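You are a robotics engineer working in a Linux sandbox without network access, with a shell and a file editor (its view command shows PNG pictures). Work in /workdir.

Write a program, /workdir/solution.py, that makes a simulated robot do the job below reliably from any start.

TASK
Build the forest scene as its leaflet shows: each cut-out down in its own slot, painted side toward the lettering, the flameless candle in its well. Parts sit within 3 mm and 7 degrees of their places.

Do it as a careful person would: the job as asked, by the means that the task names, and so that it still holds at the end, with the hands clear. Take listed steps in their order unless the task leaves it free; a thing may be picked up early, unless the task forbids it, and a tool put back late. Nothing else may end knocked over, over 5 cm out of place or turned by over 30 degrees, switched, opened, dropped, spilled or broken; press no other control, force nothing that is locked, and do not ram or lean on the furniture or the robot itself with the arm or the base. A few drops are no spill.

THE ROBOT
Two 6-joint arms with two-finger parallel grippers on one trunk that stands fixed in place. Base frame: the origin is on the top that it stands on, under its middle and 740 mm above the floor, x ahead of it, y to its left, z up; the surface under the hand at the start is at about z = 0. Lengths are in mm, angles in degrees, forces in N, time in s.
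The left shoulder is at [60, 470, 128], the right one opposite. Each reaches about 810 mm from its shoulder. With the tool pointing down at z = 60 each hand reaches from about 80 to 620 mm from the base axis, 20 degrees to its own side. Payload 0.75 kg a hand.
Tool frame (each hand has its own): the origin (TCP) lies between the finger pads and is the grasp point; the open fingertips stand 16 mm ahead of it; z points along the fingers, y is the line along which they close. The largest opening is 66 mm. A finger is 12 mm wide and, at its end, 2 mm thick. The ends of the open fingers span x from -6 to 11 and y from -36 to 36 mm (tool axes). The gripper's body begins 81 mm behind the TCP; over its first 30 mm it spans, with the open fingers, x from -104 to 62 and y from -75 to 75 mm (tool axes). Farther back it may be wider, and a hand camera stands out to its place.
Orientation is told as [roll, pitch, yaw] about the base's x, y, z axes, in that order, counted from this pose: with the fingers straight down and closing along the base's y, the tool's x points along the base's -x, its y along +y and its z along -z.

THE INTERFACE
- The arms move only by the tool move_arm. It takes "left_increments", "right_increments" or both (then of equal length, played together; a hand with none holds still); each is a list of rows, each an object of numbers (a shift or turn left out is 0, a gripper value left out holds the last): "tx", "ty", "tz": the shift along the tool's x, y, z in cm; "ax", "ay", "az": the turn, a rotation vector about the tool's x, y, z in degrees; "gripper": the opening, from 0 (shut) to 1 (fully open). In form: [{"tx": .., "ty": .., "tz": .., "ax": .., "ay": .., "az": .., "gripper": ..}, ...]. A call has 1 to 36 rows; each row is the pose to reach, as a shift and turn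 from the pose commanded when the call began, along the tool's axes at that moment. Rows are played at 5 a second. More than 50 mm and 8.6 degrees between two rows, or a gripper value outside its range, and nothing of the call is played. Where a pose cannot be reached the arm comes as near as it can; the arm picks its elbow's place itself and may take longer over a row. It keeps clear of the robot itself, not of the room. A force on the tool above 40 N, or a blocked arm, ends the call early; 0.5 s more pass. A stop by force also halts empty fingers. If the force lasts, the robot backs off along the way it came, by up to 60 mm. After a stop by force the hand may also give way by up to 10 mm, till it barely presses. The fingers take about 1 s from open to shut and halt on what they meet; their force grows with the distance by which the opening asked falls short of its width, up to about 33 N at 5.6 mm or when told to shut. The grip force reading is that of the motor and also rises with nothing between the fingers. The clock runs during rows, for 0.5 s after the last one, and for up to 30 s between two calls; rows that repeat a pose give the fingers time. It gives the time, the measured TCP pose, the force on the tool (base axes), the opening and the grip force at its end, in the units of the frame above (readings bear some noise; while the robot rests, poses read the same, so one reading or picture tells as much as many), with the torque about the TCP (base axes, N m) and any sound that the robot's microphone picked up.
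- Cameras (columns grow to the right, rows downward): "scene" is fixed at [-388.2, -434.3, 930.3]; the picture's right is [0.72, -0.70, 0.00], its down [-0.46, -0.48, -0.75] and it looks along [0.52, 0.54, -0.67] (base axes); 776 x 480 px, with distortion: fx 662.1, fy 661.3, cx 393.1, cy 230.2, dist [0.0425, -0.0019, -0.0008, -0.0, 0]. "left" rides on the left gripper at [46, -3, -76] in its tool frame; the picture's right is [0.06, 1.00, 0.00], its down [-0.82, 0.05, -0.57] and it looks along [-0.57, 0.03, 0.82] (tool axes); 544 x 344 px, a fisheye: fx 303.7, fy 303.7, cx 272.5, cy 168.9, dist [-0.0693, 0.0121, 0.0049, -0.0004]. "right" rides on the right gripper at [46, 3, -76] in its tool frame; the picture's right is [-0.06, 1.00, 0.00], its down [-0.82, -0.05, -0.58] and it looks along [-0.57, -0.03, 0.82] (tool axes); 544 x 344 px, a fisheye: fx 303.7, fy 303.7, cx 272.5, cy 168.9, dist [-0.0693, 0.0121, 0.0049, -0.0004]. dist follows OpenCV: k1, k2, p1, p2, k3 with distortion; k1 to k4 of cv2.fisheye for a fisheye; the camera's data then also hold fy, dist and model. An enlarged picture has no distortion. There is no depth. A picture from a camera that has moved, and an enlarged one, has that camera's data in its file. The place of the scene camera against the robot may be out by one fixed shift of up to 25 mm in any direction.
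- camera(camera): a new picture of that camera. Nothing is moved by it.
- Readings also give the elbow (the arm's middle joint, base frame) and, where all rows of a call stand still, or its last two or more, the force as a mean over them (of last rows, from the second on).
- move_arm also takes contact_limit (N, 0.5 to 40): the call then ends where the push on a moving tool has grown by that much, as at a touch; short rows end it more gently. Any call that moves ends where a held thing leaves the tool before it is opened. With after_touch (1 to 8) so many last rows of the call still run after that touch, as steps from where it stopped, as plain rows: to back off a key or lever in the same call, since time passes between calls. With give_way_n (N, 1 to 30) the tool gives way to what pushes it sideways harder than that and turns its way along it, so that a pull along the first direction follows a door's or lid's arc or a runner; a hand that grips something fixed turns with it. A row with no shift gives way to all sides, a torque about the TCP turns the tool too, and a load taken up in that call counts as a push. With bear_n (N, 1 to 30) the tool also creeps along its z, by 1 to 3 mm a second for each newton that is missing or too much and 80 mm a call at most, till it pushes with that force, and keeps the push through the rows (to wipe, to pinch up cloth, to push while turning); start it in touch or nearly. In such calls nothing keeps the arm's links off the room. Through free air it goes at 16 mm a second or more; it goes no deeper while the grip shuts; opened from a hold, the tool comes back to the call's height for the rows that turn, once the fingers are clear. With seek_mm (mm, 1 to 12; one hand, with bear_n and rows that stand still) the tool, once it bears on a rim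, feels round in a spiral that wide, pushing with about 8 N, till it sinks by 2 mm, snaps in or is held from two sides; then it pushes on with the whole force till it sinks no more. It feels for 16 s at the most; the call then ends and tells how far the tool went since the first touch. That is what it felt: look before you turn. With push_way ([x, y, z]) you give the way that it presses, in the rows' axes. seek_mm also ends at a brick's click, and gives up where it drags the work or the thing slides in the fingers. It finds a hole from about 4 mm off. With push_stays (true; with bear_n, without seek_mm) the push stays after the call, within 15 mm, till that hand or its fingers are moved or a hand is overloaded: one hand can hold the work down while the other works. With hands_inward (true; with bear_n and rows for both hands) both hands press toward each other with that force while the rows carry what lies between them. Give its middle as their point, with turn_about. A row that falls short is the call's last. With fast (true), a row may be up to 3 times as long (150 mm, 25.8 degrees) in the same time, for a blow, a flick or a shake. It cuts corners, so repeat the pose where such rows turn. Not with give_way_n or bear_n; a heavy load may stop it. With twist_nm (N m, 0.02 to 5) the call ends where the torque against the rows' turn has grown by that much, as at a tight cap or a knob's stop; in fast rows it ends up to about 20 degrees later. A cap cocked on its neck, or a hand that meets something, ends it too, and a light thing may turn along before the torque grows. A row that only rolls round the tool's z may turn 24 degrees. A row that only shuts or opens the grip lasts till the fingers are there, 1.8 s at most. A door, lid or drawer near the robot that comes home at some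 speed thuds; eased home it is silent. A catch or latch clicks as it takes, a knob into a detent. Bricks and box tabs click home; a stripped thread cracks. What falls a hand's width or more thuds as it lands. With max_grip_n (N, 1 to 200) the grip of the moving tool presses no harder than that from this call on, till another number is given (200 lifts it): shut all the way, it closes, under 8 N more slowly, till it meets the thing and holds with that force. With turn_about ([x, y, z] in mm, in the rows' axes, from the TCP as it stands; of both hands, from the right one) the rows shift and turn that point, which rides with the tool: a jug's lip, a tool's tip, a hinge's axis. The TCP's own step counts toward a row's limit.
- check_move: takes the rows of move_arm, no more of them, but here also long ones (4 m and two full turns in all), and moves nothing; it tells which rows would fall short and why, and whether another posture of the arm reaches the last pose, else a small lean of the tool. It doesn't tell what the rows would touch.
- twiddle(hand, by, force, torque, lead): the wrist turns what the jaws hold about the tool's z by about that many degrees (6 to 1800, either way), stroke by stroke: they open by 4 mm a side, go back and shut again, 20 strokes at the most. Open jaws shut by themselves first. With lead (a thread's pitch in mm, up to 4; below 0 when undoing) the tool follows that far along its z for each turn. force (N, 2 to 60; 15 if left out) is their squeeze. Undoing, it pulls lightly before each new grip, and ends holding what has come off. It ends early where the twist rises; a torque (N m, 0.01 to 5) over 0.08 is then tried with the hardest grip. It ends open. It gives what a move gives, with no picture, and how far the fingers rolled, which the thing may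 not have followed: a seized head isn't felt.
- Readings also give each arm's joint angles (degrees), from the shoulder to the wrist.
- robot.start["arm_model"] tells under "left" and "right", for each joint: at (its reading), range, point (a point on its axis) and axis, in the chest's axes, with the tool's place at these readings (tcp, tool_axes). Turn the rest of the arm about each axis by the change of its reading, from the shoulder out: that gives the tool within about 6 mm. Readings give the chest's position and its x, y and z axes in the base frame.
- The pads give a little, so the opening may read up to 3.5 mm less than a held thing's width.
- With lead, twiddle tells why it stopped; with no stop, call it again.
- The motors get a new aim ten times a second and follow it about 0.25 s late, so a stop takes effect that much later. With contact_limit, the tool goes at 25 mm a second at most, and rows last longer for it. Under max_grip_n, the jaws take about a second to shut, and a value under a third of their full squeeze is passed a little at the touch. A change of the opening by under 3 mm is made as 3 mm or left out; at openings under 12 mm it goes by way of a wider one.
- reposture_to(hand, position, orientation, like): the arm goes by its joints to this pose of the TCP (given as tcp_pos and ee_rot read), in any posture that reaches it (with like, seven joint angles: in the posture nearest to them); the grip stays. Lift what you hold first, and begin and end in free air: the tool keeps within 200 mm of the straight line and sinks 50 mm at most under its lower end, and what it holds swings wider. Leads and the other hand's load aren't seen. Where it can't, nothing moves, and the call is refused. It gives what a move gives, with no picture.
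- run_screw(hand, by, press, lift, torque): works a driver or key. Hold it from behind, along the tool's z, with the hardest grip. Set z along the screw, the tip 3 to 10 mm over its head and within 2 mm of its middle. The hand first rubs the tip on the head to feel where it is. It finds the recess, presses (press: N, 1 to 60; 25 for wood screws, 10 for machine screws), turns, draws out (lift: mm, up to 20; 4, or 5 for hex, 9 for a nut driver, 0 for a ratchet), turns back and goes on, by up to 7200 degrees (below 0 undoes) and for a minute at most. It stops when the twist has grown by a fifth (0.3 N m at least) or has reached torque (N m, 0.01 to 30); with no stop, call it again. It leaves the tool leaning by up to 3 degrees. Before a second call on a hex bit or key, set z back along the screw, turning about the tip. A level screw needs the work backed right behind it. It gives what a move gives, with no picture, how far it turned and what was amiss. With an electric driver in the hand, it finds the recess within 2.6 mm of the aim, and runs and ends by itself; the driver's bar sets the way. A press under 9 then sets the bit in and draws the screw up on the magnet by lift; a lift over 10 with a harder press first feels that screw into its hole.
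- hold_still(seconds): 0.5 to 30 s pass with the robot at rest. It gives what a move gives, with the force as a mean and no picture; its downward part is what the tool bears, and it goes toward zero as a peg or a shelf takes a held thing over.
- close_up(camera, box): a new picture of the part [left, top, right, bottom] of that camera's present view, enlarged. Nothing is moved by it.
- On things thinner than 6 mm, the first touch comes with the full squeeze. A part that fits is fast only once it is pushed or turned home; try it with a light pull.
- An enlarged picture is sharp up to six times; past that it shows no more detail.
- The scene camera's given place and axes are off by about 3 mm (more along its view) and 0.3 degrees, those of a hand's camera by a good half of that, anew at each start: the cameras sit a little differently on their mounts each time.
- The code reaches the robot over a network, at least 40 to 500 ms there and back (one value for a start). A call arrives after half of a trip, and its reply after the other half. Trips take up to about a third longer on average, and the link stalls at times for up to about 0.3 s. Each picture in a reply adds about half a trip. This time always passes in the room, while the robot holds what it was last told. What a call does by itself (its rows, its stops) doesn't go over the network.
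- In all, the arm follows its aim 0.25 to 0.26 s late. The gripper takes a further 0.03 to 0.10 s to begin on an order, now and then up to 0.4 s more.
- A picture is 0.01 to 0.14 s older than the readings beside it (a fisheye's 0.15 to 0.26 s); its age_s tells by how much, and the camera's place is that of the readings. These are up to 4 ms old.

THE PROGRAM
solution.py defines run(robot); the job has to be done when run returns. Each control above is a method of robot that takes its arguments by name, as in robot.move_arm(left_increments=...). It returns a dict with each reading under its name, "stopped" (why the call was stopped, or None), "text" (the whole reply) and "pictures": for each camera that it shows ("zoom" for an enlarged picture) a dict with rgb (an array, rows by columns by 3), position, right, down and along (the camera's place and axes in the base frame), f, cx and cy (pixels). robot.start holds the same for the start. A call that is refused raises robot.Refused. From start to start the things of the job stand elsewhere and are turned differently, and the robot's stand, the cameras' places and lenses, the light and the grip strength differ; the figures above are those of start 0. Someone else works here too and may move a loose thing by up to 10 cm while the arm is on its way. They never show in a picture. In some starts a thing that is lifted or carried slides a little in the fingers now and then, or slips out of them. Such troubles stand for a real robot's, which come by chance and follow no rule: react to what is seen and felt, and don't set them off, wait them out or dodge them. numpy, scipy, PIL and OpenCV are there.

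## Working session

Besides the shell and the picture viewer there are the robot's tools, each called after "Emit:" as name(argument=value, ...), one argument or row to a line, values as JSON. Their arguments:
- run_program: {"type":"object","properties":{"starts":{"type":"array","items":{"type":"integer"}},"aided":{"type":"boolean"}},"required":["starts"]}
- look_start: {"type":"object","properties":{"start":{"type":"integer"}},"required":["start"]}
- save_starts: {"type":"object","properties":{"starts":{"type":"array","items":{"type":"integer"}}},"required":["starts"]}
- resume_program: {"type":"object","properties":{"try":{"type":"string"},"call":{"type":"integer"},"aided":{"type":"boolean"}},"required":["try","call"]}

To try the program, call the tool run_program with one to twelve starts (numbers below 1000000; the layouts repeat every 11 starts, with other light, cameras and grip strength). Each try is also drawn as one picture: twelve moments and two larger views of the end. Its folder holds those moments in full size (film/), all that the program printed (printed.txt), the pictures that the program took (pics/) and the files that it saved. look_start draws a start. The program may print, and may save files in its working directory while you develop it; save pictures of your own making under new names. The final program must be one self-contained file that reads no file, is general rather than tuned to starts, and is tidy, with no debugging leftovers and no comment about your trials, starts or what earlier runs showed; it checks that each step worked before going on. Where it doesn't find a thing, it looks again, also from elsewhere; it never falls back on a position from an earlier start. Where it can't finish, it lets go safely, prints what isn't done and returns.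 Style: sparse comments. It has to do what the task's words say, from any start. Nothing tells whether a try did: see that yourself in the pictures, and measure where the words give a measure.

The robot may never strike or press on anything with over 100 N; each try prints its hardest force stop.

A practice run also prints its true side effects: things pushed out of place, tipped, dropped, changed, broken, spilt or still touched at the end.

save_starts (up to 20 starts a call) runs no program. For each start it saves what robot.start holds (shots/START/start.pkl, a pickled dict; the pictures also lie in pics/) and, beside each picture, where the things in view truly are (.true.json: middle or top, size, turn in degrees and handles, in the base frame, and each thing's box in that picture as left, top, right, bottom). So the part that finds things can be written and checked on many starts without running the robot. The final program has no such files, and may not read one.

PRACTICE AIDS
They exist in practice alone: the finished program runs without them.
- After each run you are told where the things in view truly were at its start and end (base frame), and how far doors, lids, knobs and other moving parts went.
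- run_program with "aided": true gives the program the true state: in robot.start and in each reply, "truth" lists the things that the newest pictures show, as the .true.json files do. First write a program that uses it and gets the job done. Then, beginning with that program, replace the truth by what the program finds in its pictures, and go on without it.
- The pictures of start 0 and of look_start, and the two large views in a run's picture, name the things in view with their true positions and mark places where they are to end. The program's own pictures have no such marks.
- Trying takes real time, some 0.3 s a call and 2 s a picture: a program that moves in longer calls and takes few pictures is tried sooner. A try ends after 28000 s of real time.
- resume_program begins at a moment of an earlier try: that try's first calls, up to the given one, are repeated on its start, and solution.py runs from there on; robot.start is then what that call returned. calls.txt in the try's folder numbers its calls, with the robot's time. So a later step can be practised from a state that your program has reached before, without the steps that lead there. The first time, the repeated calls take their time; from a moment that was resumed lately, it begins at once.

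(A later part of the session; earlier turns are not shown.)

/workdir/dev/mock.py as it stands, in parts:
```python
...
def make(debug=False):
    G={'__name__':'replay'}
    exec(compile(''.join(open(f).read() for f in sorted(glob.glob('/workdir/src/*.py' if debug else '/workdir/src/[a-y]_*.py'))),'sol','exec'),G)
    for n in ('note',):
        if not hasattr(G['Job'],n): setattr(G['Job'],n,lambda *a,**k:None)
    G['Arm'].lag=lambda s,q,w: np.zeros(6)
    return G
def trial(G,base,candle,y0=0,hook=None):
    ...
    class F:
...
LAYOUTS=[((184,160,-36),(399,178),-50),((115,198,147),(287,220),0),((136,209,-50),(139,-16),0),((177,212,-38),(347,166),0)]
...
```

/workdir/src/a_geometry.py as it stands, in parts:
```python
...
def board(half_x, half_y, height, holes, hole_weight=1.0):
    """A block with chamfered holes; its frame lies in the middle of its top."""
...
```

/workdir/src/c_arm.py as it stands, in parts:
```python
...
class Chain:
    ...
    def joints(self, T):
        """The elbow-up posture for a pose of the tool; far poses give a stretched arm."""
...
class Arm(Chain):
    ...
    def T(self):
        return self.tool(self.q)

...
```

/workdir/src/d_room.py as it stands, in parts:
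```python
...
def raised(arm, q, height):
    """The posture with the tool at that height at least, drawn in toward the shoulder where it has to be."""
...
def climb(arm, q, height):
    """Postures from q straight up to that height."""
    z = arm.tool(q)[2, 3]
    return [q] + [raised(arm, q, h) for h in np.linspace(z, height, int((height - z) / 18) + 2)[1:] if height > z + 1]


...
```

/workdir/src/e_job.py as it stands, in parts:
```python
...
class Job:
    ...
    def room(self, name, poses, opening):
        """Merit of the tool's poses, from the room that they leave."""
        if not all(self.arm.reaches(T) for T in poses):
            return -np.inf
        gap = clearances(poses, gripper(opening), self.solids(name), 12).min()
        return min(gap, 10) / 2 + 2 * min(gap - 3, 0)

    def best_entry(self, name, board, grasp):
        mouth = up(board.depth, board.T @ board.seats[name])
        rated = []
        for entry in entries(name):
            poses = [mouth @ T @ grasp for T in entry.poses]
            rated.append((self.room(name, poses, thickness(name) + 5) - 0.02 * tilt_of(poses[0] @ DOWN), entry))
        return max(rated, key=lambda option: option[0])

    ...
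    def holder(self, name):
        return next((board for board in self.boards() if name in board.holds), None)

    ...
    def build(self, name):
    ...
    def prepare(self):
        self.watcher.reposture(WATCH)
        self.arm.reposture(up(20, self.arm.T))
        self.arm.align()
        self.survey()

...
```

```bash
cd /workdir && cat src/e_job.py
```

```text
# ---------------------------------------------------------------- grasps and ways in

# where the finger pads may go on each cut-out (x, z), the best place first
PADS = {"mountain": [(0, 84), (0, 100)], "forest": [(-21, 68), (-21, 76), (19, 66)], "fir": [(0, 62), (0, 70), (0, 80)],
        "cabin": [(0, 54), (2, 62)], "moose": [(-8, 43), (-14, 44), (0, 46)], "bear": [(4, 37), (-6, 37)]}


def up(height, T):
    return shift(0, 0, height) @ T


def grasps(name):
    """Poses of the tool on a part, each with its demerit."""
    off = DOWN @ shift(*-PAD)
    if name == "candle":
        return [(shift(0, 0, CANDLE_TOP - 3) @ turn("y", lean) @ off, 0.08 * abs(lean)) for lean in range(-32, 33, 8)]
    return [(shift(x, 0, z) @ turn("y", lean) @ turn("z", side) @ off, 0.1 * abs(lean) + k)
            for k, (x, z) in enumerate(PADS[name]) for lean in (0, 9, -9, 18, -18, 27, -27) for side in (0, 180)]


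def thickness(name):
    return 2 * CANDLE_RADIUS if name == "candle" else THICK


def spins(name):
    """The turns that leave a part looking the same."""
    return [turn("z", angle) for angle in range(0, 360 if name == "candle" else 1, 15)]


def overhead(name, grasp):
    """How far above a grasp the fingertips are clear of the part."""
    return PARTS[name].points(9)[:, 2].max() - apply(grasp, finger(20, 1))[:, 2].min() + 14


class Entry:
    """A way into a seat, as poses of the part in the seat's mouth.

    A cut-out dips one corner of its tab into the slot, slides up to that end and only then is set upright,
    so that it need not be placed exactly along the slot. The tip is the frame of that corner.
    """

    def __init__(self, name, side, spin, slack):
        half = side * HALF_TAB.get(name, 0)
        tilt = side * np.degrees(np.arcsin(min(0.23, 5 / max(abs(half), 1))))
        self.tip = inv(spin) @ shift(half, 0, 0) @ turn("y", -tilt)
        self.above = shift(half - side * (slack + 0.5), 0, 0) @ inv(self.tip)
        self.at_end = shift(half + side * slack, 0, -5) @ inv(self.tip)
        self.upright = shift(side * (slack - 0.5), 0, -6) @ spin
        self.poses = [up(h, self.above) for h in (100, 60, 30, 14, 3, -5)] + [self.at_end, self.upright, up(-14, spin)]


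def entries(name, slack=3.0):
    if name == "candle":
        return [Entry(name, 0, spin, 0) for spin in spins(name)]
    return [Entry(name, side, np.eye(4), slack) for side in (-1, 1)]


def about_pad(hold, loose):
    """A prior for a held part that may shift by so much at the pads and turn by so much about them."""
    A = np.eye(6)
    A[:3, 3:] = np.radians(np.cross(np.eye(3), apply(inv(hold), PAD))).T
    return A.T @ np.diag(np.array(loose, float) ** -2) @ A


# ---------------------------------------------------------------- the job

AREA, AREA_SIZE = shift(210, 150, 0), (250, 480)
SWEEP = [shift(x, y, 0) for x, y in ((200, 170), (290, -20), (290, 380), (340, 170), (130, 330), (150, -60), (250, -200))]
NEAR_BOX = [187, 0, 357, 170]
STATION = shift(280, 170, 290)
WATCH = shift(250, -400, 420) @ turn("z", 88) @ turn("y", -20) @ DOWN @ shift(-46, 0, 77)
TRIES = 6


class NoRoom(Trouble):
    """The part cannot be set in as it is held."""


class Job:
    def __init__(self, robot):
        self.robot, self.arm, self.watcher = robot, Arm(robot, "left"), Arm(robot, "right")
        self.base = Board("base", BASE, BASE_TOP, PLACES, TAB_DEPTH)
        self.racks = [Board("rack", model, RACK_TOP, rack, RACK_TOP - RACK_FLOOR, True)
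                      for model, rack in zip(RACK_BOARDS, RACKS)]
        self.loose, self.done = {}, set()
        self.held = self.hold = self.gauged = None
        self.scene_shift = np.eye(4)

    # ---- moving

    def boards(self):
        return [board for board in (self.base, *self.racks) if board.T is not None]

    def standing(self, without=None):
        return ([solid for board in self.boards() for solid in board.standing(board.T, without)]
                + [solid for part, T in self.loose.items() if part != without for solid in PARTS[part].at(T)])

    def solids(self, without=None):
        return FIXTURES + [solid for board in self.boards() for solid in board.model.at(board.T)] + self.standing(without)

    def carried(self, opening=0):
        points = gripper(max(self.arm.width, opening))
        return np.vstack([points, apply(self.hold, PARTS[self.held].points(5))]) if self.held else points

    def check(self, went):
        if self.held and self.arm.width < thickness(self.held) - 3.5:
            name, self.held = self.held, None
            self.dropped(name)
            raise Trouble("the %s has slipped out of the fingers" % name)
        if not went:
            raise Trouble("the arm was stopped on its way")

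    def move(self, T, opening=None, step=12.0, free=True):
        self.check(self.arm.go(T, opening, step, free=free))

    def travel(self, T, opening=None):
        arm = self.arm
        if not arm.reaches(T):
            raise Trouble("a place is out of reach")
        path = route(arm, arm.goal, arm.joints(T), self.carried(opening or 0), self.solids())
        self.check(arm.follow(path, opening, rest=3))

    def view_from_above(self, place, distance=320, swing=0, slant=21):
        """A picture with that place at a slant to the fingers, in the part of the view that they leave free."""
        P, slant = place[:3, 3], np.radians(13 if self.held else slant)
        for lean in range(0, 50, 8):
            T = shift(*P) @ turn("z", self.arm.azimuth(P)) @ turn("y", -lean) @ turn("z", np.clip(swing, -150, 150))
            T = T @ DOWN @ shift(np.sin(slant) * distance - 46, 0, 77 - np.cos(slant) * distance)
            T = up(max(0, SAFE_HEIGHT - apply(T, self.carried())[:, 2].min()), T)
            if self.arm.reaches(up(25, T)):
                break
        self.travel(T, None if self.held else 66)
        return self.arm.look()

    def withdraw(self):
        """Straight up, out of whatever the hand is in."""
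        arm = self.arm
        arm.goal = arm.q
        if not self.held:
            arm.grip(min(66, arm.width + 6))
        height = arm.T[2, 3] + SAFE_HEIGHT - apply(arm.T, self.carried())[:, 2].min()
        self.check(arm.follow(climb(arm, arm.q, height)))
        arm.reposture(up(5, arm.T))

    # ---- finding

    def scene(self):
        return View(self.robot.camera(camera="scene")["pictures"]["scene"], self.scene_shift)

    def in_hand(self, view):
        return PARTS[self.held].at(view.tool @ self.hold) if self.held else []

    def in_front(self, board, view):
        return self.in_hand(view) + [solid for other in self.boards() if other is not board
                                     for solid in other.standing(other.T)]

    def find_board(self, board, guess, **how):
        """Looks at the guess and then all over the table; gives an enlarged view and the board's pose in it."""
        for place in [guess] + SWEEP:
            for _ in range(2):
                view = self.view_from_above(place, **how)
                blockers = self.in_front(board, view)
                fit = spot_board(view, board, place, 160, blockers)
                if fit.merit() < 0.5:
                    break
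                if norm((fit.T - place)[:2, 3]) < 70:
                    close = self.arm.look(view.box(fit.T[:3, 3], 125))
                    fit = polish(board.filled(), fit.T, [close], blockers, (20, 3), BOARD_JOLTS)
                    self.note("board", board.name, fit.merit())
                    if fit.merit() > 0.62:
                        return close, fit.T
                    break
                place = fit.T
        raise Trouble("the %s is not found" % board.name)

    def survey(self):
        """Finds the boards, and from how they look from several places the joints' zero errors."""
        scene, sightings = self.scene(), []
        rough = {board: spot_board(scene, board, AREA, AREA_SIZE) for board in (self.base, *self.racks)}
        for board, swing in ((self.racks[1], 0), (self.base, -35), (self.base, 35), (self.racks[0], 0)):
            guess = board.T if board.T is not None else rough[board].T if rough[board].merit() > 0.62 else SWEEP[0]
            view, T = self.find_board(board, guess, swing=swing)
            if board.T is not None and norm((T - board.T)[:2, 3]) > 15:
                sightings = [sighting for sighting in sightings if sighting[0] is not board]
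            sightings.append((board, self.arm.read, inv(view.tool) @ T))
            board.T = level(T, board.top)
            self.calibrate(sightings)
        clearest = max(rough, key=lambda board: rough[board].merit())
        self.scene_shift = shift(*(clearest.T - rough[clearest].T)[:3, 3].clip(-40, 40))

    def calibrate(self, sightings):
        boards = self.boards()

        def places(x):
            return {b: b.T @ shift(*v[:2], 0) @ turn("z", v[2]) for b, v in zip(boards, x[6:].reshape(-1, 3))}

        def misfit(x):
            T = places(x)
            off = [untwist(inv(T[b]) @ self.arm.tool(read + x[:6]) @ seen) for b, read, seen in sightings]
            return np.r_[(np.array(off) / (2, 2, 2, 0.5, 0.5, 0.4)).ravel(), x[:6] / (0.1, 1, 1, 3, 3, 3)]

        x = least_squares(misfit, np.r_[self.arm.offset, np.zeros(3 * len(boards))], loss="cauchy", f_scale=2).x
        for board, T in places(x).items():
            board.T = T
        self.arm.goal = self.arm.goal + x[:6] - self.arm.offset
        self.arm.offset = x[:6]

    def find_candle(self):
        guess = spot_candle(self.scene(), AREA, AREA_SIZE)
        for place in ([guess.T] if guess else []) + SWEEP:
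            fit = spot_candle(self.view_from_above(place, 290), place, (160, 160))
            if fit:
                self.loose["candle"] = shift(*fit.T[:2, 3], 0)
                return
        raise Trouble("the candle is not found")

    def sight(self, board, views, T, loose):
        """A board's pose as it is seen from here."""
        blockers = self.in_front(board, views[0])
        if board is self.base:
            fit = Fit(BASE, T, views, blockers + board.standing(T), loose)
        else:
            fit = Fit(board.filled(), T, views, blockers, loose, (3, 1.5, 0.7, 0.4, 0.25))
        if fit.share < (0.62 if board is self.base else 0.5) and fit.length > 30:
            raise Trouble("the %s is not where it was" % board.name)
        return fit.T

    # ---- choosing a grasp

    def room(self, name, poses, opening):
        """Merit of the tool's poses, from the room that they leave."""
        if not all(self.arm.reaches(T) for T in poses):
            return -np.inf
        gap = clearances(poses, gripper(opening), self.solids(name), 12).min()
        return min(gap, 10) / 2 + 2 * min(gap - 3, 0)

    def best_entry(self, name, board, grasp):
        mouth = up(board.depth, board.T @ board.seats[name])
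        rated = []
        for entry in entries(name):
            poses = [mouth @ T @ grasp for T in entry.poses]
            rated.append((self.room(name, poses, thickness(name) + 5) - 0.02 * tilt_of(poses[0] @ DOWN), entry))
        return max(rated, key=lambda option: option[0])

    def choose(self, name, source):
        """The grasp with the most room, both where the part is and where it goes."""
        options = []
        for grasp, demerit in grasps(name):
            steps = (-4, 20, overhead(name, grasp) + 10)
            here, spin = max(((self.room(name, [up(h, source @ S @ grasp) for h in steps], thickness(name) + 18), S)
                              for S in spins(name)), key=lambda option: option[0])
            if here > -np.inf:
                outlook = -np.sign(grasp[0, 0] * PLACES[name][0]) * (name != "candle")
                options.append((here + self.best_entry(name, self.base, grasp)[0] - demerit - outlook, grasp, spin))
        merit, *choice = max(options, key=lambda option: option[0], default=(-np.inf,))
        if merit < -15:
            raise Trouble("there is no room to grasp the " + name)
        return choice

    # ---- picking

    def holder(self, name):
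        return next((board for board in self.boards() if name in board.holds), None)

    def take(self, name):
        arm, board = self.arm, self.holder(name)
        source = board.T @ board.holds[name] if board else self.loose[name]
        grasp, spin = self.choose(name, source)
        source = source @ spin

        def measure(loose):
            view = arm.look()
            if board:
                place = board.holds[name] @ spin
                return self.sight(board, [view], source @ inv(place), loose) @ place
            fit = Fit(PARTS[name], source, [view], (), (4, 4, 2, 0.5, 0.5, 0.1))
            if fit.share < 0.6:
                del self.loose[name]
                raise Trouble("the %s is not where it was" % name)
            return fit.T

        self.travel(up(overhead(name, grasp), source @ grasp), thickness(name) + 26)
        source = measure((4, 0.6))
        self.move(up(8, source @ grasp), thickness(name) + 18)
        source = measure((1.2, 0.2))
        self.move(source @ grasp)
        arm.settle(source @ grasp, within=(1.2, 0.9, 2, 0.6, 1, 0.6))
        arm.grip(0)
        del (board.holds if board else self.loose)[name]
        if abs(arm.width - thickness(name) + 1) > 2.5:
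            raise Trouble("the grip on the %s failed" % name)
        self.held, self.hold, self.gauged = name, inv(grasp), inv(grasp)
        arm.goal = arm.q
        self.move(up(32, arm.T), step=6)

    def gauge(self):
        """Shows a cut-out's bare side to the other hand's camera, which sees how it sits in the fingers."""
        name, side = self.held, 1 if self.hold[1, 1] > 0 else -1
        self.travel(STATION @ turn("z", 90 + 90 * side) @ DOWN)
        whole, T = self.watcher.look(), self.arm.T @ self.hold
        for reach in (70, 10):
            view = self.watcher.look(whole.box(apply(T, (0, 0, MIDDLE[name] + 15)), MIDDLE[name] + 30 + reach))
            part = spot_plate(view, name, T, reach, range(-18, 19, 3))
            T = part.T
        tool = spot_finger(view, side, T @ inv(self.hold))
        self.note("gauge seen", part.share, tool.share, untwist(inv(self.hold) @ inv(tool.T) @ T))
        if min(part.share, tool.share) < 0.6:
            raise Trouble("the %s is not seen in the fingers" % name)
        self.hold = self.gauged = inv(tool.T) @ T

    def check_hold(self, view):
        """The hand's own camera sees all of the candle's seat in the fingers, but a cut-out only edge-on."""
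        candle = self.held == "candle"
        prior = about_pad(self.gauged, (3, 0.5, 4, 0.4, 3, 0.6) if candle else (0.02, 0.5, 0.02, 0.4, 0.02, 0.6))
        fit = Fit(PARTS[self.held], view.tool @ self.gauged, [view], (), prior, (3,) * candle + (1.5, 0.7, 0.4, 0.25))
        self.hold = inv(view.tool) @ fit.T
        self.note("hold", fit.share, untwist(inv(self.gauged) @ self.hold))

    # ---- placing

    def approach(self, name, board):
        """Makes sure from above where the board is; gives its pose as seen, and the way in."""
        for _ in range(3):
            merit, entry = self.best_entry(name, board, inv(self.hold))
            if merit < -6:
                raise NoRoom("there is no room to set the %s in" % name)
            swing = -self.arm.joints(board.T @ board.seats[name] @ entry.above @ inv(self.hold))[5]
            before, (_, seen) = board.T, self.find_board(board, board.T, swing=swing, distance=300)
            board.T = level(seen, board.top)
            if norm(untwist(inv(before) @ board.T)) < 10:
                return seen, entry
        raise Trouble("the %s does not stay in place" % board.name)

    def put(self, name, board):
        arm, cutout = self.arm, name != "candle"
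        if cutout:
            self.gauge()
        seen, entry = self.approach(name, board)

        def mouth():
            return seen @ up(board.depth, board.seats[name])

        def tool(T):
            return mouth() @ T @ inv(self.hold)

        def off(T, frame=np.eye(4)):
            return untwist(inv(mouth() @ T @ frame) @ arm.T @ self.hold @ frame)

        def look(loose=(1.5, 1.5, 1, 0.25, 0.25, 0.6)):
            views = [arm.look(), arm.look(NEAR_BOX)]
            self.check_hold(views[1])
            return self.sight(board, views, seen, loose)

        def push(T, step):
            """Moves in touch with the board; tells by how much the part falls short."""
            self.move(tool(T), step=step, free=False)
            self.note("push", off(T, entry.tip))
            return off(T, entry.tip)[:3]

        self.travel(tool(up(22, entry.above)))
        seen = look((3, 0.5))
        self.note("at 18", off(entry.above, entry.tip))
        self.move(tool(up(4, entry.above)), step=4)
        for _ in range(2):
            arm.settle(mouth() @ up(2.5, entry.above) @ entry.tip, self.hold @ entry.tip,
                       (1 if cutout else 0.5, 0.35, 1.2, 1, 1, 0.35 if cutout else 2), 5)
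            seen = look()
            self.note("seen", off(entry.above, entry.tip))
            if (np.abs(off(entry.above, entry.tip)[[0, 1, 5]]) < ((1.5, 0.5, 0.5) if cutout else (0.7, 0.6, 9))).all():
                break
        asides = [(0, 0), (0, 2.5), (0, -2.5)] + [(2.5, 0), (-2.5, 0)] * (not cutout)
        if not any(push(shift(x, y, -5) @ entry.above, 1.5)[2] < 2.5 for x, y in asides):
            raise Trouble("the %s does not find its seat" % name)
        if cutout:
            push(entry.at_end, 2)
            if push(entry.upright, 4)[2] > 4:
                raise Trouble("the %s does not go in" % name)
        seen = look()
        if push(up(0 if cutout else 1, entry.poses[-1]), 2)[2] > 6:
            raise Trouble("the %s does not go home" % name)
        self.note("home seen", off(entry.poses[-1]))
        arm.grip(thickness(name) + 6)
        self.held, board.holds[name] = None, board.seats[name]
        arm.goal = arm.q
        self.move(up(overhead(name, inv(self.hold)) + 10, arm.T), step=8)

    def review(self, names):
        """Looks at the scene from the front, and notes which of these parts sit in their places."""
        base = self.base
        front = (yaw_of(base.T) + 90 - self.arm.azimuth(base.T[:3, 3]) + 180) % 360 - 180
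        view, T = self.find_board(base, base.T, distance=280, swing=front, slant=30)
        base.T = level(T, BASE_TOP)
        for name in names:
            seat = T @ base.seats[name]
            close = self.arm.look(self.arm.whole.box(apply(seat, (0, 0, 40)), 85))
            fit = spot_seated(close, name, seat, BASE.at(T) + base.standing(T, name))
            off = untwist(inv(seat) @ fit.T)
            self.note("review seen", name, fit.merit(), off)
            self.done.discard(name)
            if fit.merit() < 0.45:
                del base.holds[name]
            elif norm(off[:3]) < 2.8 and norm(off[3:5]) < 3.5:
                self.done.add(name)
            else:
                base.holds[name] = inv(T) @ fit.T

    # ---- the whole

    def build(self, name):
        if name in self.base.holds:
            self.review([name])
        if name in self.done:
            return
        if not self.held:
            if not self.holder(name) and name not in self.loose:
                self.find(name)
            self.take(name)
        try:
            self.put(name, self.base)
        except NoRoom:
            self.put_back()
            raise
        self.review([name])
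        if name not in self.done:
            raise Trouble("the %s does not sit right" % name)

    def find(self, name):
        if name != "candle":
            raise Trouble("the %s is lost" % name)
        self.find_candle()

    def dropped(self, name):
        pass

    def put_back(self):
        self.put(self.held, next(rack for rack in self.racks if self.held in rack.seats))

    def attempt(self, step, *args, tries=TRIES):
        for _ in range(tries):
            try:
                step(*args)
                return True
            except (Trouble, self.robot.Refused) as trouble:
                print("Trouble:", trouble)
                self.note("TROUBLE", trouble)
            try:
                self.withdraw()
            except (Trouble, self.robot.Refused) as trouble:
                print("Trouble:", trouble)
        return False

    def prepare(self):
        self.watcher.reposture(WATCH)
        self.arm.reposture(up(20, self.arm.T))
        self.arm.align()
        self.survey()

    def work(self):
        if self.attempt(self.prepare, tries=2):
            for name in ORDER:
                if not self.attempt(self.build, name) and self.held:
                    self.attempt(self.put_back, tries=2)
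        missing = [name for name in ORDER if name not in self.done]
        print("Not done: " + ", ".join(missing) if missing else "The forest scene is built.")


def run(robot):
    Job(robot).work()
```

```bash
cd /workdir && cat src/z_debug.py dev/mock.py dev/build.sh dev/lib.py dev/logs.py dev/replay.py
```

```text
# ---- development only
import pickle, os, traceback, time
np.set_printoptions(precision=2, suppress=True, linewidth=220, formatter={'float': lambda v: f'{v:6.2f}'})
_out = open('debug.txt' if __name__ != 'replay' else '/tmp/debug.txt', 'w')
_print = print


def dbg(*a): _print(*a, file=_out, flush=True)


DBG = {'n': 0, 'fits': [], 'log': [], 'draw': True}


def _show(T): return f'{T[:3,3]} {Rotation.from_matrix(T[:3,:3]).as_euler("xyz",degrees=True)}'


def _truth(name):
    t = DBG.get('truth', {})
    if name in t and 'base' in t:
        b, x = t['base'], t[name]
        p = apply(inv(shift(*b['centre'][:2], 0) @ turn('z', b['yaw'])), x['centre']) - [*PLACES[name], 0]
        return f"T {p[0]:.0f} {p[1]:.0f} foot {x['foot_top_z'][0] - 30:.0f} tilt {x['tilt']} base {b['centre'][:2]} {b['yaw']}"
    return ''


def _note(self, *a):
    last = next(o for n, k, o in DBG['log'][::-1] if not isinstance(o, str) and 'left_ft_force' in o)
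    dbg(f'[{len(DBG["log"])-1}]', *(round(x, 2) if isinstance(x, float) else x for x in a), 'F', np.round(last['left_ft_force']).astype(int).tolist(), _truth(self.held or a[1]) if 'seen' in a[0] or '18' in a[0] else '')


Job.note = _note


def _dropped(self, name):
    self.robot.hold_still(seconds=2)
    self.watcher.look(); self.scene()
    dbg('DROPPED', name, DBG.get('truth', {}).get(name))


Job.dropped = _dropped
_fit = Fit.__init__


def _fit2(self, model, T, views, blockers=(), *a, **k):
    _fit(self, model, T, views, blockers, *a, **k)
    DBG['fits'].append((len(DBG['log']) - 1, self, model, T, views, blockers))
    who = next((n for n, m in [('base', BASE), *PARTS.items()] if m is model), 'model')
    dbg(f'   fit[{len(DBG["log"])-1}] {who:8s} share {self.share:.2f} len {self.length:4.0f} moved {untwist(inv(T)@self.T)} at {_show(self.T)}')


Fit.__init__ = _fit2
_cal = Job.calibrate


def _cal2(self, s):
    _cal(self, s); self.note('offset', self.arm.offset, [_show(b.T) for b in (self.base, *self.racks) if b.T is not None])


Job.calibrate = _cal2
_choose = Job.choose


def _choose2(self, name, *a, **k):
    t = time.process_time(); c = _choose(self, name, *a, **k); self.note('====', name, 'grasp', _show(c[0] @ DOWN), 'cpu %.1f' % (time.process_time() - t)); return c


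Job.choose = _choose2


class _Rec:
    def __init__(s, robot):
        s.r = robot; s.start = robot.start; s.Refused = robot.Refused; DBG['log'].append(('start', {}, robot.start))

    def __getattr__(s, n):
        f = getattr(s.r, n)

        def g(**k):
            try:
                o = f(**k)
            except s.Refused as e:
                DBG['log'].append((n, k, str(e))); dbg('REFUSED', n, e); raise
            DBG['log'].append((n, k, o))
            for x in o.get('truth', []):
                if any(w in x['name'] for w in ('cut-out', 'candle', 'scene base')):
                    DBG.setdefault('truth', {})[x['name'].replace(' cut-out', '').split()[-1]] = x
            if o.get('stopped') or 'reach' in o['text'] or 'sound' in o['text'].lower():
                dbg(f'[{len(DBG["log"])-1}] !!', o['stopped'], [l for l in o['text'].split('\n') if not l.startswith(('left_', 'right_', 'chest', 'time_s', 'left joints'))])
            return o
        return g


_run = run


def run(robot):
    try:
        _run(_Rec(robot))
    finally:
        dbg('cpu', time.process_time())
        if __name__ != 'replay':
            slim = [(n, k, o if isinstance(o, str) else {**o, 'pictures': {c: {a: b for a, b in p.items() if a != 'rgb'} for c, p in o.get('pictures', {}).items()}}) for n, k, o in DBG['log']]
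            pickle.dump(slim, open('log.pkl', 'wb'))
"""Kinematic mock: perfect arm, perfect vision. Tests logic, reach and routes."""
import sys,glob,numpy as np,traceback,time
def make(debug=False):
    G={'__name__':'replay'}
    exec(compile(''.join(open(f).read() for f in sorted(glob.glob('/workdir/src/*.py' if debug else '/workdir/src/[a-y]_*.py'))),'sol','exec'),G)
    for n in ('note',):
        if not hasattr(G['Job'],n): setattr(G['Job'],n,lambda *a,**k:None)
    G['Arm'].lag=lambda s,q,w: np.zeros(6)
    return G
def trial(G,base,candle,y0=0,hook=None):
    g=type('g',(),G); inv=np.linalg.inv; R=g.Rotation
    W={'base':g.shift(base[0],base[1],30)@g.turn('z',base[2]),'racks':[g.shift(290,400+y0,16)@g.turn('z',-90),g.shift(290,y0,16)@g.turn('z',-90)],'candle':g.shift(*candle,0)}
    class Rob:
        class Refused(Exception): pass
        def __init__(s):
            s.T={'left':g.shift(280,361,285)@g.DOWN,'right':g.shift(290,2,219)@g.DOWN}; s.w=66; s.start=s.reply(); s.start['pictures']={'scene':s.pic('scene')}; s.n=0; s.t=0; s.poses=[]
        def reply(s):
            o={'stopped':None,'text':'','left_width':s.w,'right_width':66,'left_ft_force':[0,0,0]}
            for k,T in s.T.items(): o[k+'_tcp_pos']=T[:3,3].tolist(); o[k+'_ee_rot']=R.from_matrix((T@g.DOWN)[:3,:3]).as_euler('xyz',degrees=True).tolist()
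            return o
        def pic(s,c):
            T=s.T['left']@g.pose(R.from_euler("xyz",(-35.12,-0.03,86.54),degrees=True).as_matrix(),(46.65,-3.43,-76.9)) if c=='left' else g.pose(np.array([[0.72,-0.70,0],[-0.46,-0.48,-0.75],[0.52,0.54,-0.67]]).T,(-388,-434,930))
            return dict(rgb=np.zeros((344,544,3) if c=='left' else (480,776,3),np.uint8),position=T[:3,3],right=T[:3,0],down=T[:3,1],along=T[:3,2],f=303 if c=='left' else 662,cx=272 if c=='left' else 388,cy=170 if c=='left' else 240)
        def reposture_to(s,hand,position,orientation,like): s.T[hand]=g.pose(R.from_euler('xyz',orientation,degrees=True).as_matrix(),position)@g.DOWN; return s.reply()
        def move_arm(s,left_increments,**k):
            s.n+=1; s.t+=0.8+0.2*len(left_increments); T0=s.T['left']
            for r in left_increments:
                s.T['left']=T0@g.twist(np.array([r['tx']*10,r['ty']*10,r['tz']*10,r['ax'],r['ay'],r['az']])); s.poses.append(s.T['left'])
            if 'gripper' in r: s.w=r['gripper']*66 or (37 if abs((s.T['left']@g.shift(*g.PAD))[2,3]-23)<5 or (abs((s.T['left']@g.shift(*g.PAD))[2,3]-41)<1.2 and rob.job and 'candle' in rob.job.base.holds and 'bear' in rob.job.racks[0].holds and 0) else 5.2)
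            if hook: hook(s,W)
            return s.reply()
        def camera(s,camera): return {'pictures':{camera:s.pic(camera)},'text':'','stopped':None}
        def close_up(s,camera,box): return {'pictures':{'zoom':s.pic(camera)},'text':'','stopped':None}
        def hold_still(s,seconds): return s.reply()
    class F:
        def __init__(s,model,T,views=(),blockers=(),loose=None,spreads=None,start=None):
            s.T=T if start is None else start; s.share=1.; s.length=900.; s.cov=np.eye(6)*.01; s.info=np.eye(6)*100
            if model is G['BASE'] and np.linalg.norm((T-W['base'])[:2,3])>12: s.share=.2
        def merit(s): return s.share
    G['Fit']=F
    G['spot_board']=lambda v,b,*a,**k: F(None,W['base'] if b.name=='base' else W['racks'][0 if 'bear' in b.seats else 1])
    G['spot_plate']=lambda v,n,T,*a,**k: F(None,T)
    G['spot_candle']=lambda v,*a,**k: F(None,W['candle'])
    rob=Rob(); rob.job=None
    job=rob.job=G['Job'](G['_Rec'](rob) if '_Rec' in G else rob)
    return rob,job
LAYOUTS=[((184,160,-36),(399,178),-50),((115,198,147),(287,220),0),((136,209,-50),(139,-16),0),((177,212,-38),(347,166),0)]
if __name__=='__main__':
    G=make(True)
    for b,c,y in LAYOUTS:
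        rob,job=trial(G,b,c,y); t=time.time()
        try: job.work(); print(b,'ok',rob.n,round(rob.t),round(time.time()-t,1))
        except Exception: traceback.print_exc()
#!/bin/bash
cd /workdir
if [ "$1" = final ]; then cat src/[a-y]_*.py > solution.py; else cat src/*.py > solution.py; fi
python3 -c "import ast;ast.parse(open('solution.py').read())"
import sys,glob,pickle,json,time
sys.path.insert(0,'/workdir/dev')
from view import sheet
for f in sorted(glob.glob('/workdir/src/[a-y]_*.py')): exec(compile(open(f).read(),f,'exec'))
np.set_printoptions(precision=2,suppress=True,linewidth=200)
from logs import load,pics
def pic(log,i): return list(log[i][2]['pictures'].values())[0]
def start(s):
    st=pickle.load(open(f'/workdir/shots/{s}/start.pkl','rb')); th={}
    for c in ['scene','left','right']:
        for x in json.load(open(f'/workdir/shots/{s}/pics/000_{c}.true.json'))['things']: th[x['name']]=x
    return st,th
def show(T): return f'{T[:3,3]} rpy {Rotation.from_matrix(T[:3,:3]).as_euler("xyz",degrees=True)}'
def overlay(view,model,T,blockers=(),im=None,col=(0,255,0)):
    if im is None:
        im=view.rgb.copy(); 
        cs,_=cv2.findContours(view.mask,cv2.RETR_LIST,cv2.CHAIN_APPROX_SIMPLE); cv2.drawContours(im,cs,-1,(255,0,255),1)
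    e,u,n,p=seen_edges(view,model,T,blockers)
    for x in u: cv2.circle(im,(int(x[0]*16),int(x[1]*16)),10,col,-1,cv2.LINE_AA,4)
    return im
import glob,pickle,cv2,os,numpy as np
def load(n):
    d=glob.glob(f'/workdir/runs/{n}*')[0]; log=pickle.load(open(d+'/log.pkl','rb'))
    files=sorted((f for f in glob.glob(d+'/pics/*.png') if int(os.path.basename(f).split('_')[0])>0),key=lambda f:int(os.path.basename(f).split('_')[0]))
    for i,(_,_,o) in enumerate(log):
        if isinstance(o,str): continue
        for c,p in o.get('pictures',{}).items():
            if 'rgb' in p: continue
            f=d+f'/pics/000_{c}.png' if i==0 else files.pop(0)
            assert f.endswith(c+'.png'),(f,c)
            if os.path.exists(f): p['rgb']=cv2.imread(f)[:,:,::-1].copy()
    return log
import json
def pics(n):
    d=glob.glob(f'/workdir/runs/{n}*')[0]; out={}
    for f in sorted(glob.glob(d+'/pics/*.png')):
        p=json.load(open(f[:-4]+'.json')); p['rgb']=cv2.imread(f)[:,:,::-1].copy(); out[os.path.basename(f)[:-4]]=p
    return out
import sys,glob,pickle,numpy as np,cv2
sys.path.insert(0,'/workdir/dev')
from view import sheet
from logs import load
class End(BaseException): pass
class Replay:
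    replay=True
    class Refused(Exception): pass
    def __init__(s,log): s.log=log; s.i=0; s.start=log[0][2]
    def __getattr__(s,n):
        def g(**k):
            s.i+=1
            if s.i>=len(s.log) or s.log[s.i][0]!=n or s.log[s.i][1].get('camera')!=k.get('camera'): print('diverged at',s.i,n); raise End
            if isinstance(s.log[s.i][2],str): raise s.Refused(s.log[s.i][2])
            return s.log[s.i][2]
        return g
def replay(n,own=True,upto=None):
    d=glob.glob(f'/workdir/runs/{n}*')[0]; log=load(n)[:upto]
    src=open(d+'/solution.py').read() if own else ''.join(open(f).read() for f in sorted(glob.glob('/workdir/src/*.py')))
    G={'__name__':'replay'}; exec(compile(src,'sol','exec'),G)
    try: G['run'](Replay(log))
    except End: pass
    except Exception as e: print('ended',repr(e))
    return G,log
def draw(G,f,k=-1,prior=False):
    i,fit,model,T0,views,blockers=f; v=views[k]; im=v.rgb.copy()
    cs,_=cv2.findContours(v.mask,cv2.RETR_LIST,cv2.CHAIN_APPROX_SIMPLE); cv2.drawContours(im,cs,-1,(255,0,255),1)
    for T,col in ([(T0,(255,0,0))] if prior else [])+[(fit.T,(0,255,0))]:
        for x in G['seen_edges'](v,model,T,blockers)[1]: cv2.circle(im,(int(x[0]*16),int(x[1]*16)),14,col,-1,cv2.LINE_AA,4)
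    return im
```

```bash
cd /workdir && python3 - <<'E'
import re
p='src/d_room.py'; s=open(p).read()
s=s.replace("""    return [q] + [raised(arm, q, h) for h in np.linspace(z, height, int((height - z) / 18) + 2)[1:] if height > z + 1]
""","""    if height < z + 1:
        return [q]
    return [q] + [raised(arm, q, h) for h in np.linspace(z, height, int((height - z) / 18) + 2)[1:]]
""")
open(p,'w').write(s)
p='src/e_job.py'; s=open(p).read()
s=s.replace("swing = -self.arm.joints(board.T","swing = self.arm.joints(board.T")
open(p,'w').write(s)
p='dev/mock.py'; s=open(p).read()
s=s.replace("""    G['spot_candle']=""","""    G['spot_finger']=lambda v,side,T: F(None,T)
    G['polish']=lambda m,T,*a,**k: F(None,T)
    G['spot_seated']=lambda v,n,T,*a,**k: F(None,T)
    G['spot_candle']=""")
s=s.replace("print(b,'ok',rob.n","print(b,'ok',len(job.done),rob.n")
open(p,'w').write(s)
E
python3 dev/mock.py 2>&1 | tail -30
```

```text
Trouble: there is no room to set the moose in
Trouble: there is no room to set the moose in
Trouble: there is no room to set the moose in
Trouble: there is no room to set the moose in
Trouble: there is no room to set the moose in
Trouble: there is no room to set the moose in
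Not done: moose
(184, 160, -36) ok 6 231 729 7.7
The forest scene is built.
(115, 198, 147) ok 7 125 407 5.3
The forest scene is built.
(136, 209, -50) ok 7 133 463 5.4
The forest scene is built.
(177, 212, -38) ok 7 133 464 5.5
```

```bash
cd /workdir && cat > /tmp/t1.py <<'E'
import sys; sys.path.insert(0,'/workdir/dev')
from mock import *
G=make(True); g=type('g',(),G)
rob,job=trial(G,*LAYOUTS[0])
job.prepare()
for n in G['ORDER'][:5]: job.build(n)
name='moose'; board=job.holder(name); source=board.T@board.holds[name]
for grasp,dem in G['grasps'](name):
    steps=(-4,20,G['overhead'](name,grasp)+10)
    here=job.room(name,[G['up'](h,source@grasp) for h in steps],24)
    m,e=job.best_entry(name,job.base,grasp)
    print(G['_show'](grasp@G['DOWN']),round(here,1),round(m,1),dem)
E
python3 /tmp/t1.py 2>&1 | tail -45
```

```text
[ -4.50   0.00  51.00] [  0.00   0.00   0.00] 5.0 -6.2 0.0
[-11.50   0.00  51.00] [  0.00   0.00 180.00] 5.0 -6.2 0.0
[ -3.29   0.00  50.35] [  0.00   9.00   0.00] -inf -5.8 0.9
[-10.21   0.00  51.45] [  0.00  -9.00 180.00] -inf -6.0 0.9
[ -5.79   0.00  51.45] [  0.00  -9.00   0.00] 5.0 -6.0 0.9
[-12.71   0.00  50.35] [  0.00   9.00 180.00] 5.0 -6.0 0.9
[ -2.20   0.00  49.53] [  0.00  18.00   0.00] -inf 3.0 1.8
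[ -8.86   0.00  51.69] [  0.00 -18.00 180.00] -inf 1.0 1.8
[ -7.14   0.00  51.69] [  0.00 -18.00   0.00] 5.0 -6.1 1.8
[-13.80   0.00  49.53] [  0.00  18.00 180.00] 5.0 -6.1 1.8
[ -1.25   0.00  48.54] [  0.00  27.00   0.00] -inf 4.2 2.7
[ -7.49   0.00  51.72] [  0.00 -27.00 180.00] -inf 3.3 2.7
[ -8.51   0.00  51.72] [  0.00 -27.00   0.00] 5.0 -6.3 2.7
[-14.75   0.00  48.54] [  0.00  27.00 180.00] 5.0 -6.3 2.7
[-10.50   0.00  52.00] [  0.00   0.00   0.00] 5.0 -6.2 1.0
[-17.50   0.00  52.00] [  0.00   0.00 180.00] 5.0 -6.2 1.0
[ -9.29   0.00  51.35] [  0.00   9.00   0.00] -inf -6.0 1.9
[-16.21   0.00  52.45] [  0.00  -9.00 180.00] 5.0 -6.0 1.9
[-11.79   0.00  52.45] [  0.00  -9.00   0.00] 5.0 -6.0 1.9
[-18.71   0.00  51.35] [  0.00   9.00 180.00] 5.0 -6.0 1.9
[ -8.20   0.00  50.53] [  0.00  18.00   0.00] -inf 0.1 2.8
[-14.86   0.00  52.69] [  0.00 -18.00 180.00] -inf -6.1 2.8
[-13.14   0.00  52.69] [  0.00 -18.00   0.00] 5.0 -6.1 2.8
[-19.80   0.00  50.53] [  0.00  18.00 180.00] 5.0 -6.1 2.8
[ -7.25   0.00  49.54] [  0.00  27.00   0.00] -inf 2.9 3.7
[-13.49   0.00  52.72] [  0.00 -27.00 180.00] -inf 1.8 3.7
[-14.51   0.00  52.72] [  0.00 -27.00   0.00] 5.0 -6.3 3.7
[-20.75   0.00  49.54] [  0.00  27.00 180.00] 3.0 -6.3 3.7
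[  3.50   0.00  54.00] [  0.00   0.00   0.00] 5.0 -6.2 2.0
[ -3.50   0.00  54.00] [  0.00   0.00 180.00] 5.0 -6.2 2.0
[  4.71   0.00  53.35] [  0.00   9.00   0.00] -inf 3.7 2.9
[ -2.21   0.00  54.45] [  0.00  -9.00 180.00] -inf 1.3 2.9
[  2.21   0.00  54.45] [  0.00  -9.00   0.00] 5.0 -6.0 2.9
[ -4.71   0.00  53.35] [  0.00   9.00 180.00] 5.0 -6.0 2.9
[  5.80   0.00  52.53] [  0.00  18.00   0.00] -inf 4.4 3.8
[ -0.86   0.00  54.69] [  0.00 -18.00 180.00] -inf 4.4 3.8
[  0.86   0.00  54.69] [  0.00 -18.00   0.00] 5.0 -6.1 3.8
[ -5.80   0.00  52.53] [  0.00  18.00 180.00] 5.0 -6.1 3.8
[  6.75   0.00  51.54] [  0.00  27.00   0.00] -inf 4.2 4.7
[  0.51   0.00  54.72] [  0.00 -27.00 180.00] -inf 4.2 4.7
[ -0.51   0.00  54.72] [  0.00 -27.00   0.00] 5.0 -6.3 4.7
[ -6.75   0.00  51.54] [  0.00  27.00 180.00] 5.0 -6.3 4.7
```

```bash
cd /workdir && ls pics runs/002_start4/pics runs/003_start4/pics runs/004_start4/pics | head -80; ls /tmp/*.png | head -100
```

```text
pics:

runs/002_start4/pics:
000_left.json
000_left.png
000_right.json
000_right.png
000_scene.json
000_scene.png
001_zoom.json
001_zoom.png
002_zoom.json
002_zoom.png
004_left.json
004_left.png
005_zoom.json
005_zoom.png
006_zoom.json
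006_zoom.png
007_zoom.json
007_zoom.png
012_zoom.json
012_zoom.png

runs/003_start4/pics:
000_left.json
000_left.png
000_right.json
000_right.png
000_scene.json
000_scene.png
008_zoom.json
008_zoom.png
037_zoom.json
037_zoom.png
066_zoom.json
066_zoom.png
095_zoom.json
095_zoom.png
147_zoom.json
147_zoom.png
149_zoom.json
149_zoom.png
151_zoom.json
151_zoom.png
154_zoom.json
154_zoom.png
156_zoom.json
156_zoom.png
159_zoom.json
159_zoom.png
161_zoom.json
161_zoom.png
164_zoom.json
164_zoom.png
166_zoom.json
166_zoom.png
168_zoom.json
168_zoom.png
171_zoom.json
171_zoom.png
173_zoom.json
173_zoom.png
175_zoom.json
175_zoom.png

runs/004_start4/pics:
000_left.json
000_left.png
000_right.json
000_right.png
000_scene.json
000_scene.png
001_zoom.json
001_zoom.png
002_zoom.json
002_zoom.png
003_zoom.json
003_zoom.png
004_zoom.json
/tmp/a.png
/tmp/b.png
/tmp/m0.png
/tmp/m1.png
/tmp/m2.png
/tmp/s.png
/tmp/s1.png
/tmp/s2.png
```

View /workdir/start0/pics/000_scene.png

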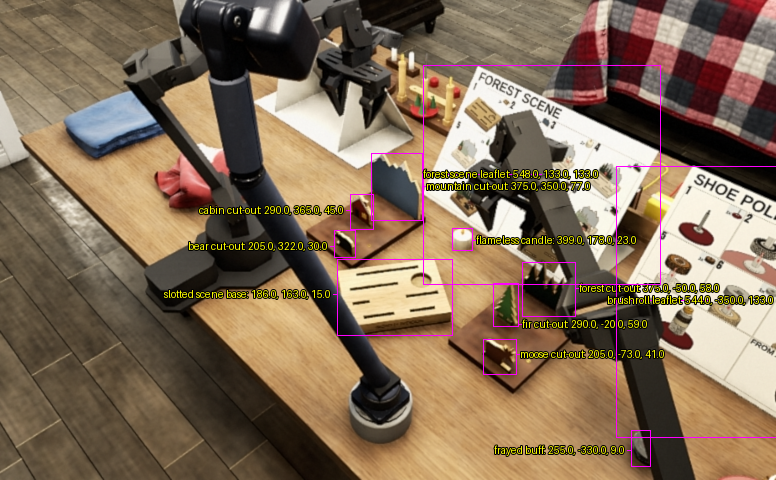

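```bash
cd /workdir && python3 - <<'E'
import cv2,glob,numpy as np
fs=sorted(glob.glob('runs/002_start4/pics/*zoom.png'))
ims=[cv2.imread(f) for f in fs]
print([(f,i.shape) for f,i in zip(fs,ims)])
H=400
ims=[cv2.resize(i,(int(i.shape[1]*H/i.shape[0]),H)) for i in ims]
W=max(sum(i.shape[1] for i in ims[:3]),sum(i.shape[1] for i in ims[3:]))
rows=[np.hstack(ims[:3]),np.hstack(ims[3:])]
rows=[np.pad(r,((0,0),(0,W-r.shape[1]),(0,0))) for r in rows]
cv2.imwrite('/tmp/a.png',np.vstack(rows))
E
```

```text
[('runs/002_start4/pics/001_zoom.png', (481, 776, 3)), ('runs/002_start4/pics/002_zoom.png', (481, 776, 3)), ('runs/002_start4/pics/005_zoom.png', (544, 544, 3)), ('runs/002_start4/pics/006_zoom.png', (544, 544, 3)), ('runs/002_start4/pics/007_zoom.png', (544, 544, 3)), ('runs/002_start4/pics/012_zoom.png', (544, 544, 3))]
```

View /tmp/a.png

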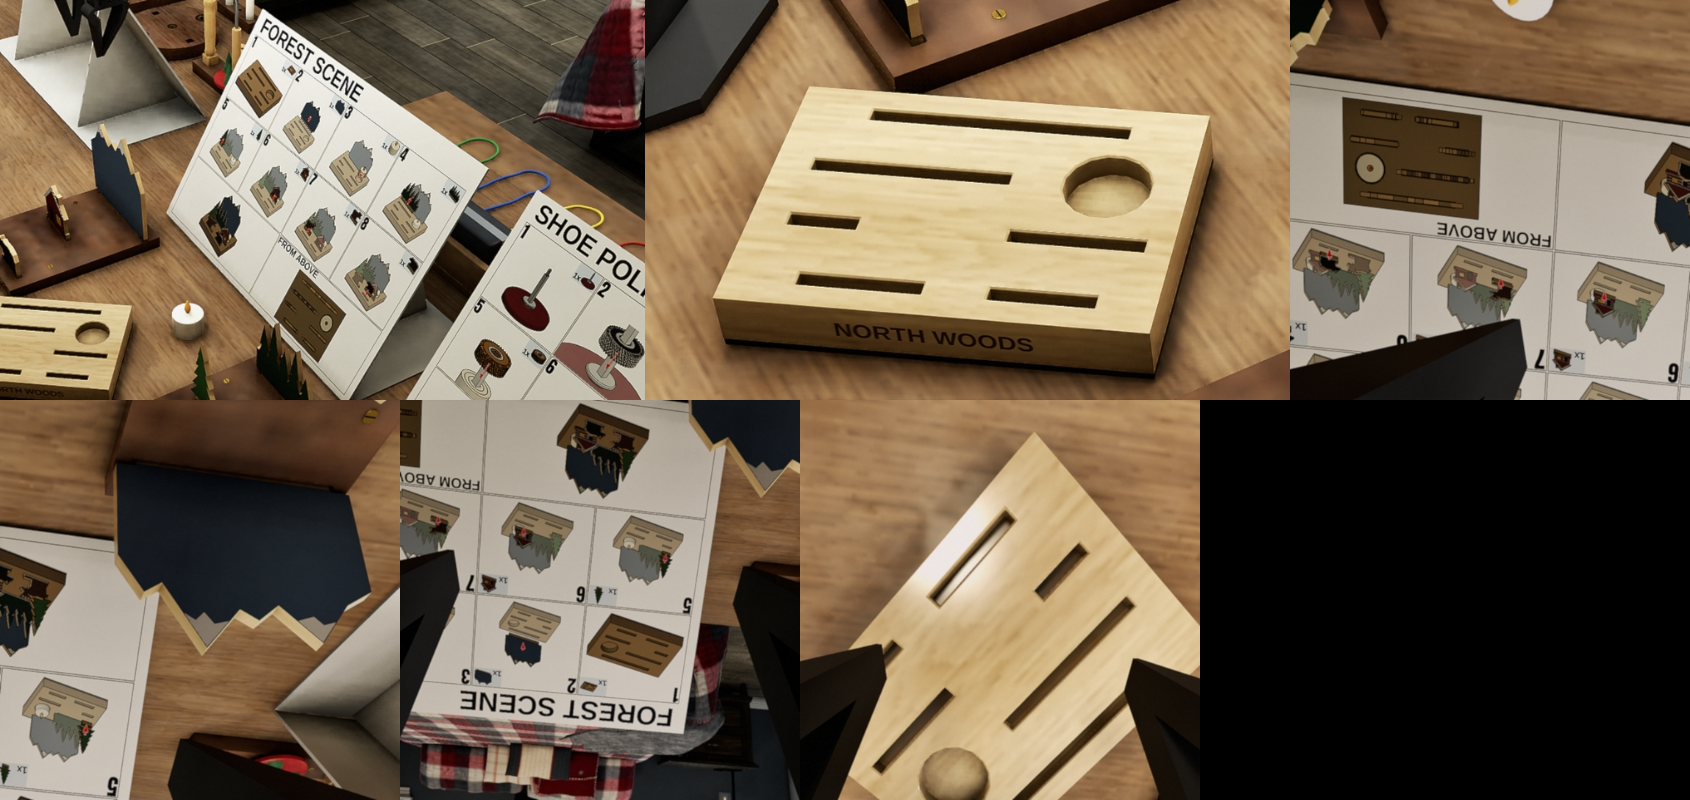

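```bash
cd /workdir && python3 - <<'E'
p='src/e_job.py'; s=open(p).read()
s=s.replace('"moose": [(-8, 43), (-14, 44), (0, 46)]','"moose": [(-8, 43), (0, 46), (7, 47), (12, 48)]')
open(p,'w').write(s)
E
python3 dev/mock.py 2>&1 | tail -30; dev/build.sh
```

```text
The forest scene is built.
(184, 160, -36) ok 7 134 466 5.0
The forest scene is built.
(115, 198, 147) ok 7 125 406 5.0
The forest scene is built.
(136, 209, -50) ok 7 133 462 5.3
The forest scene is built.
(177, 212, -38) ok 7 133 463 5.5
```

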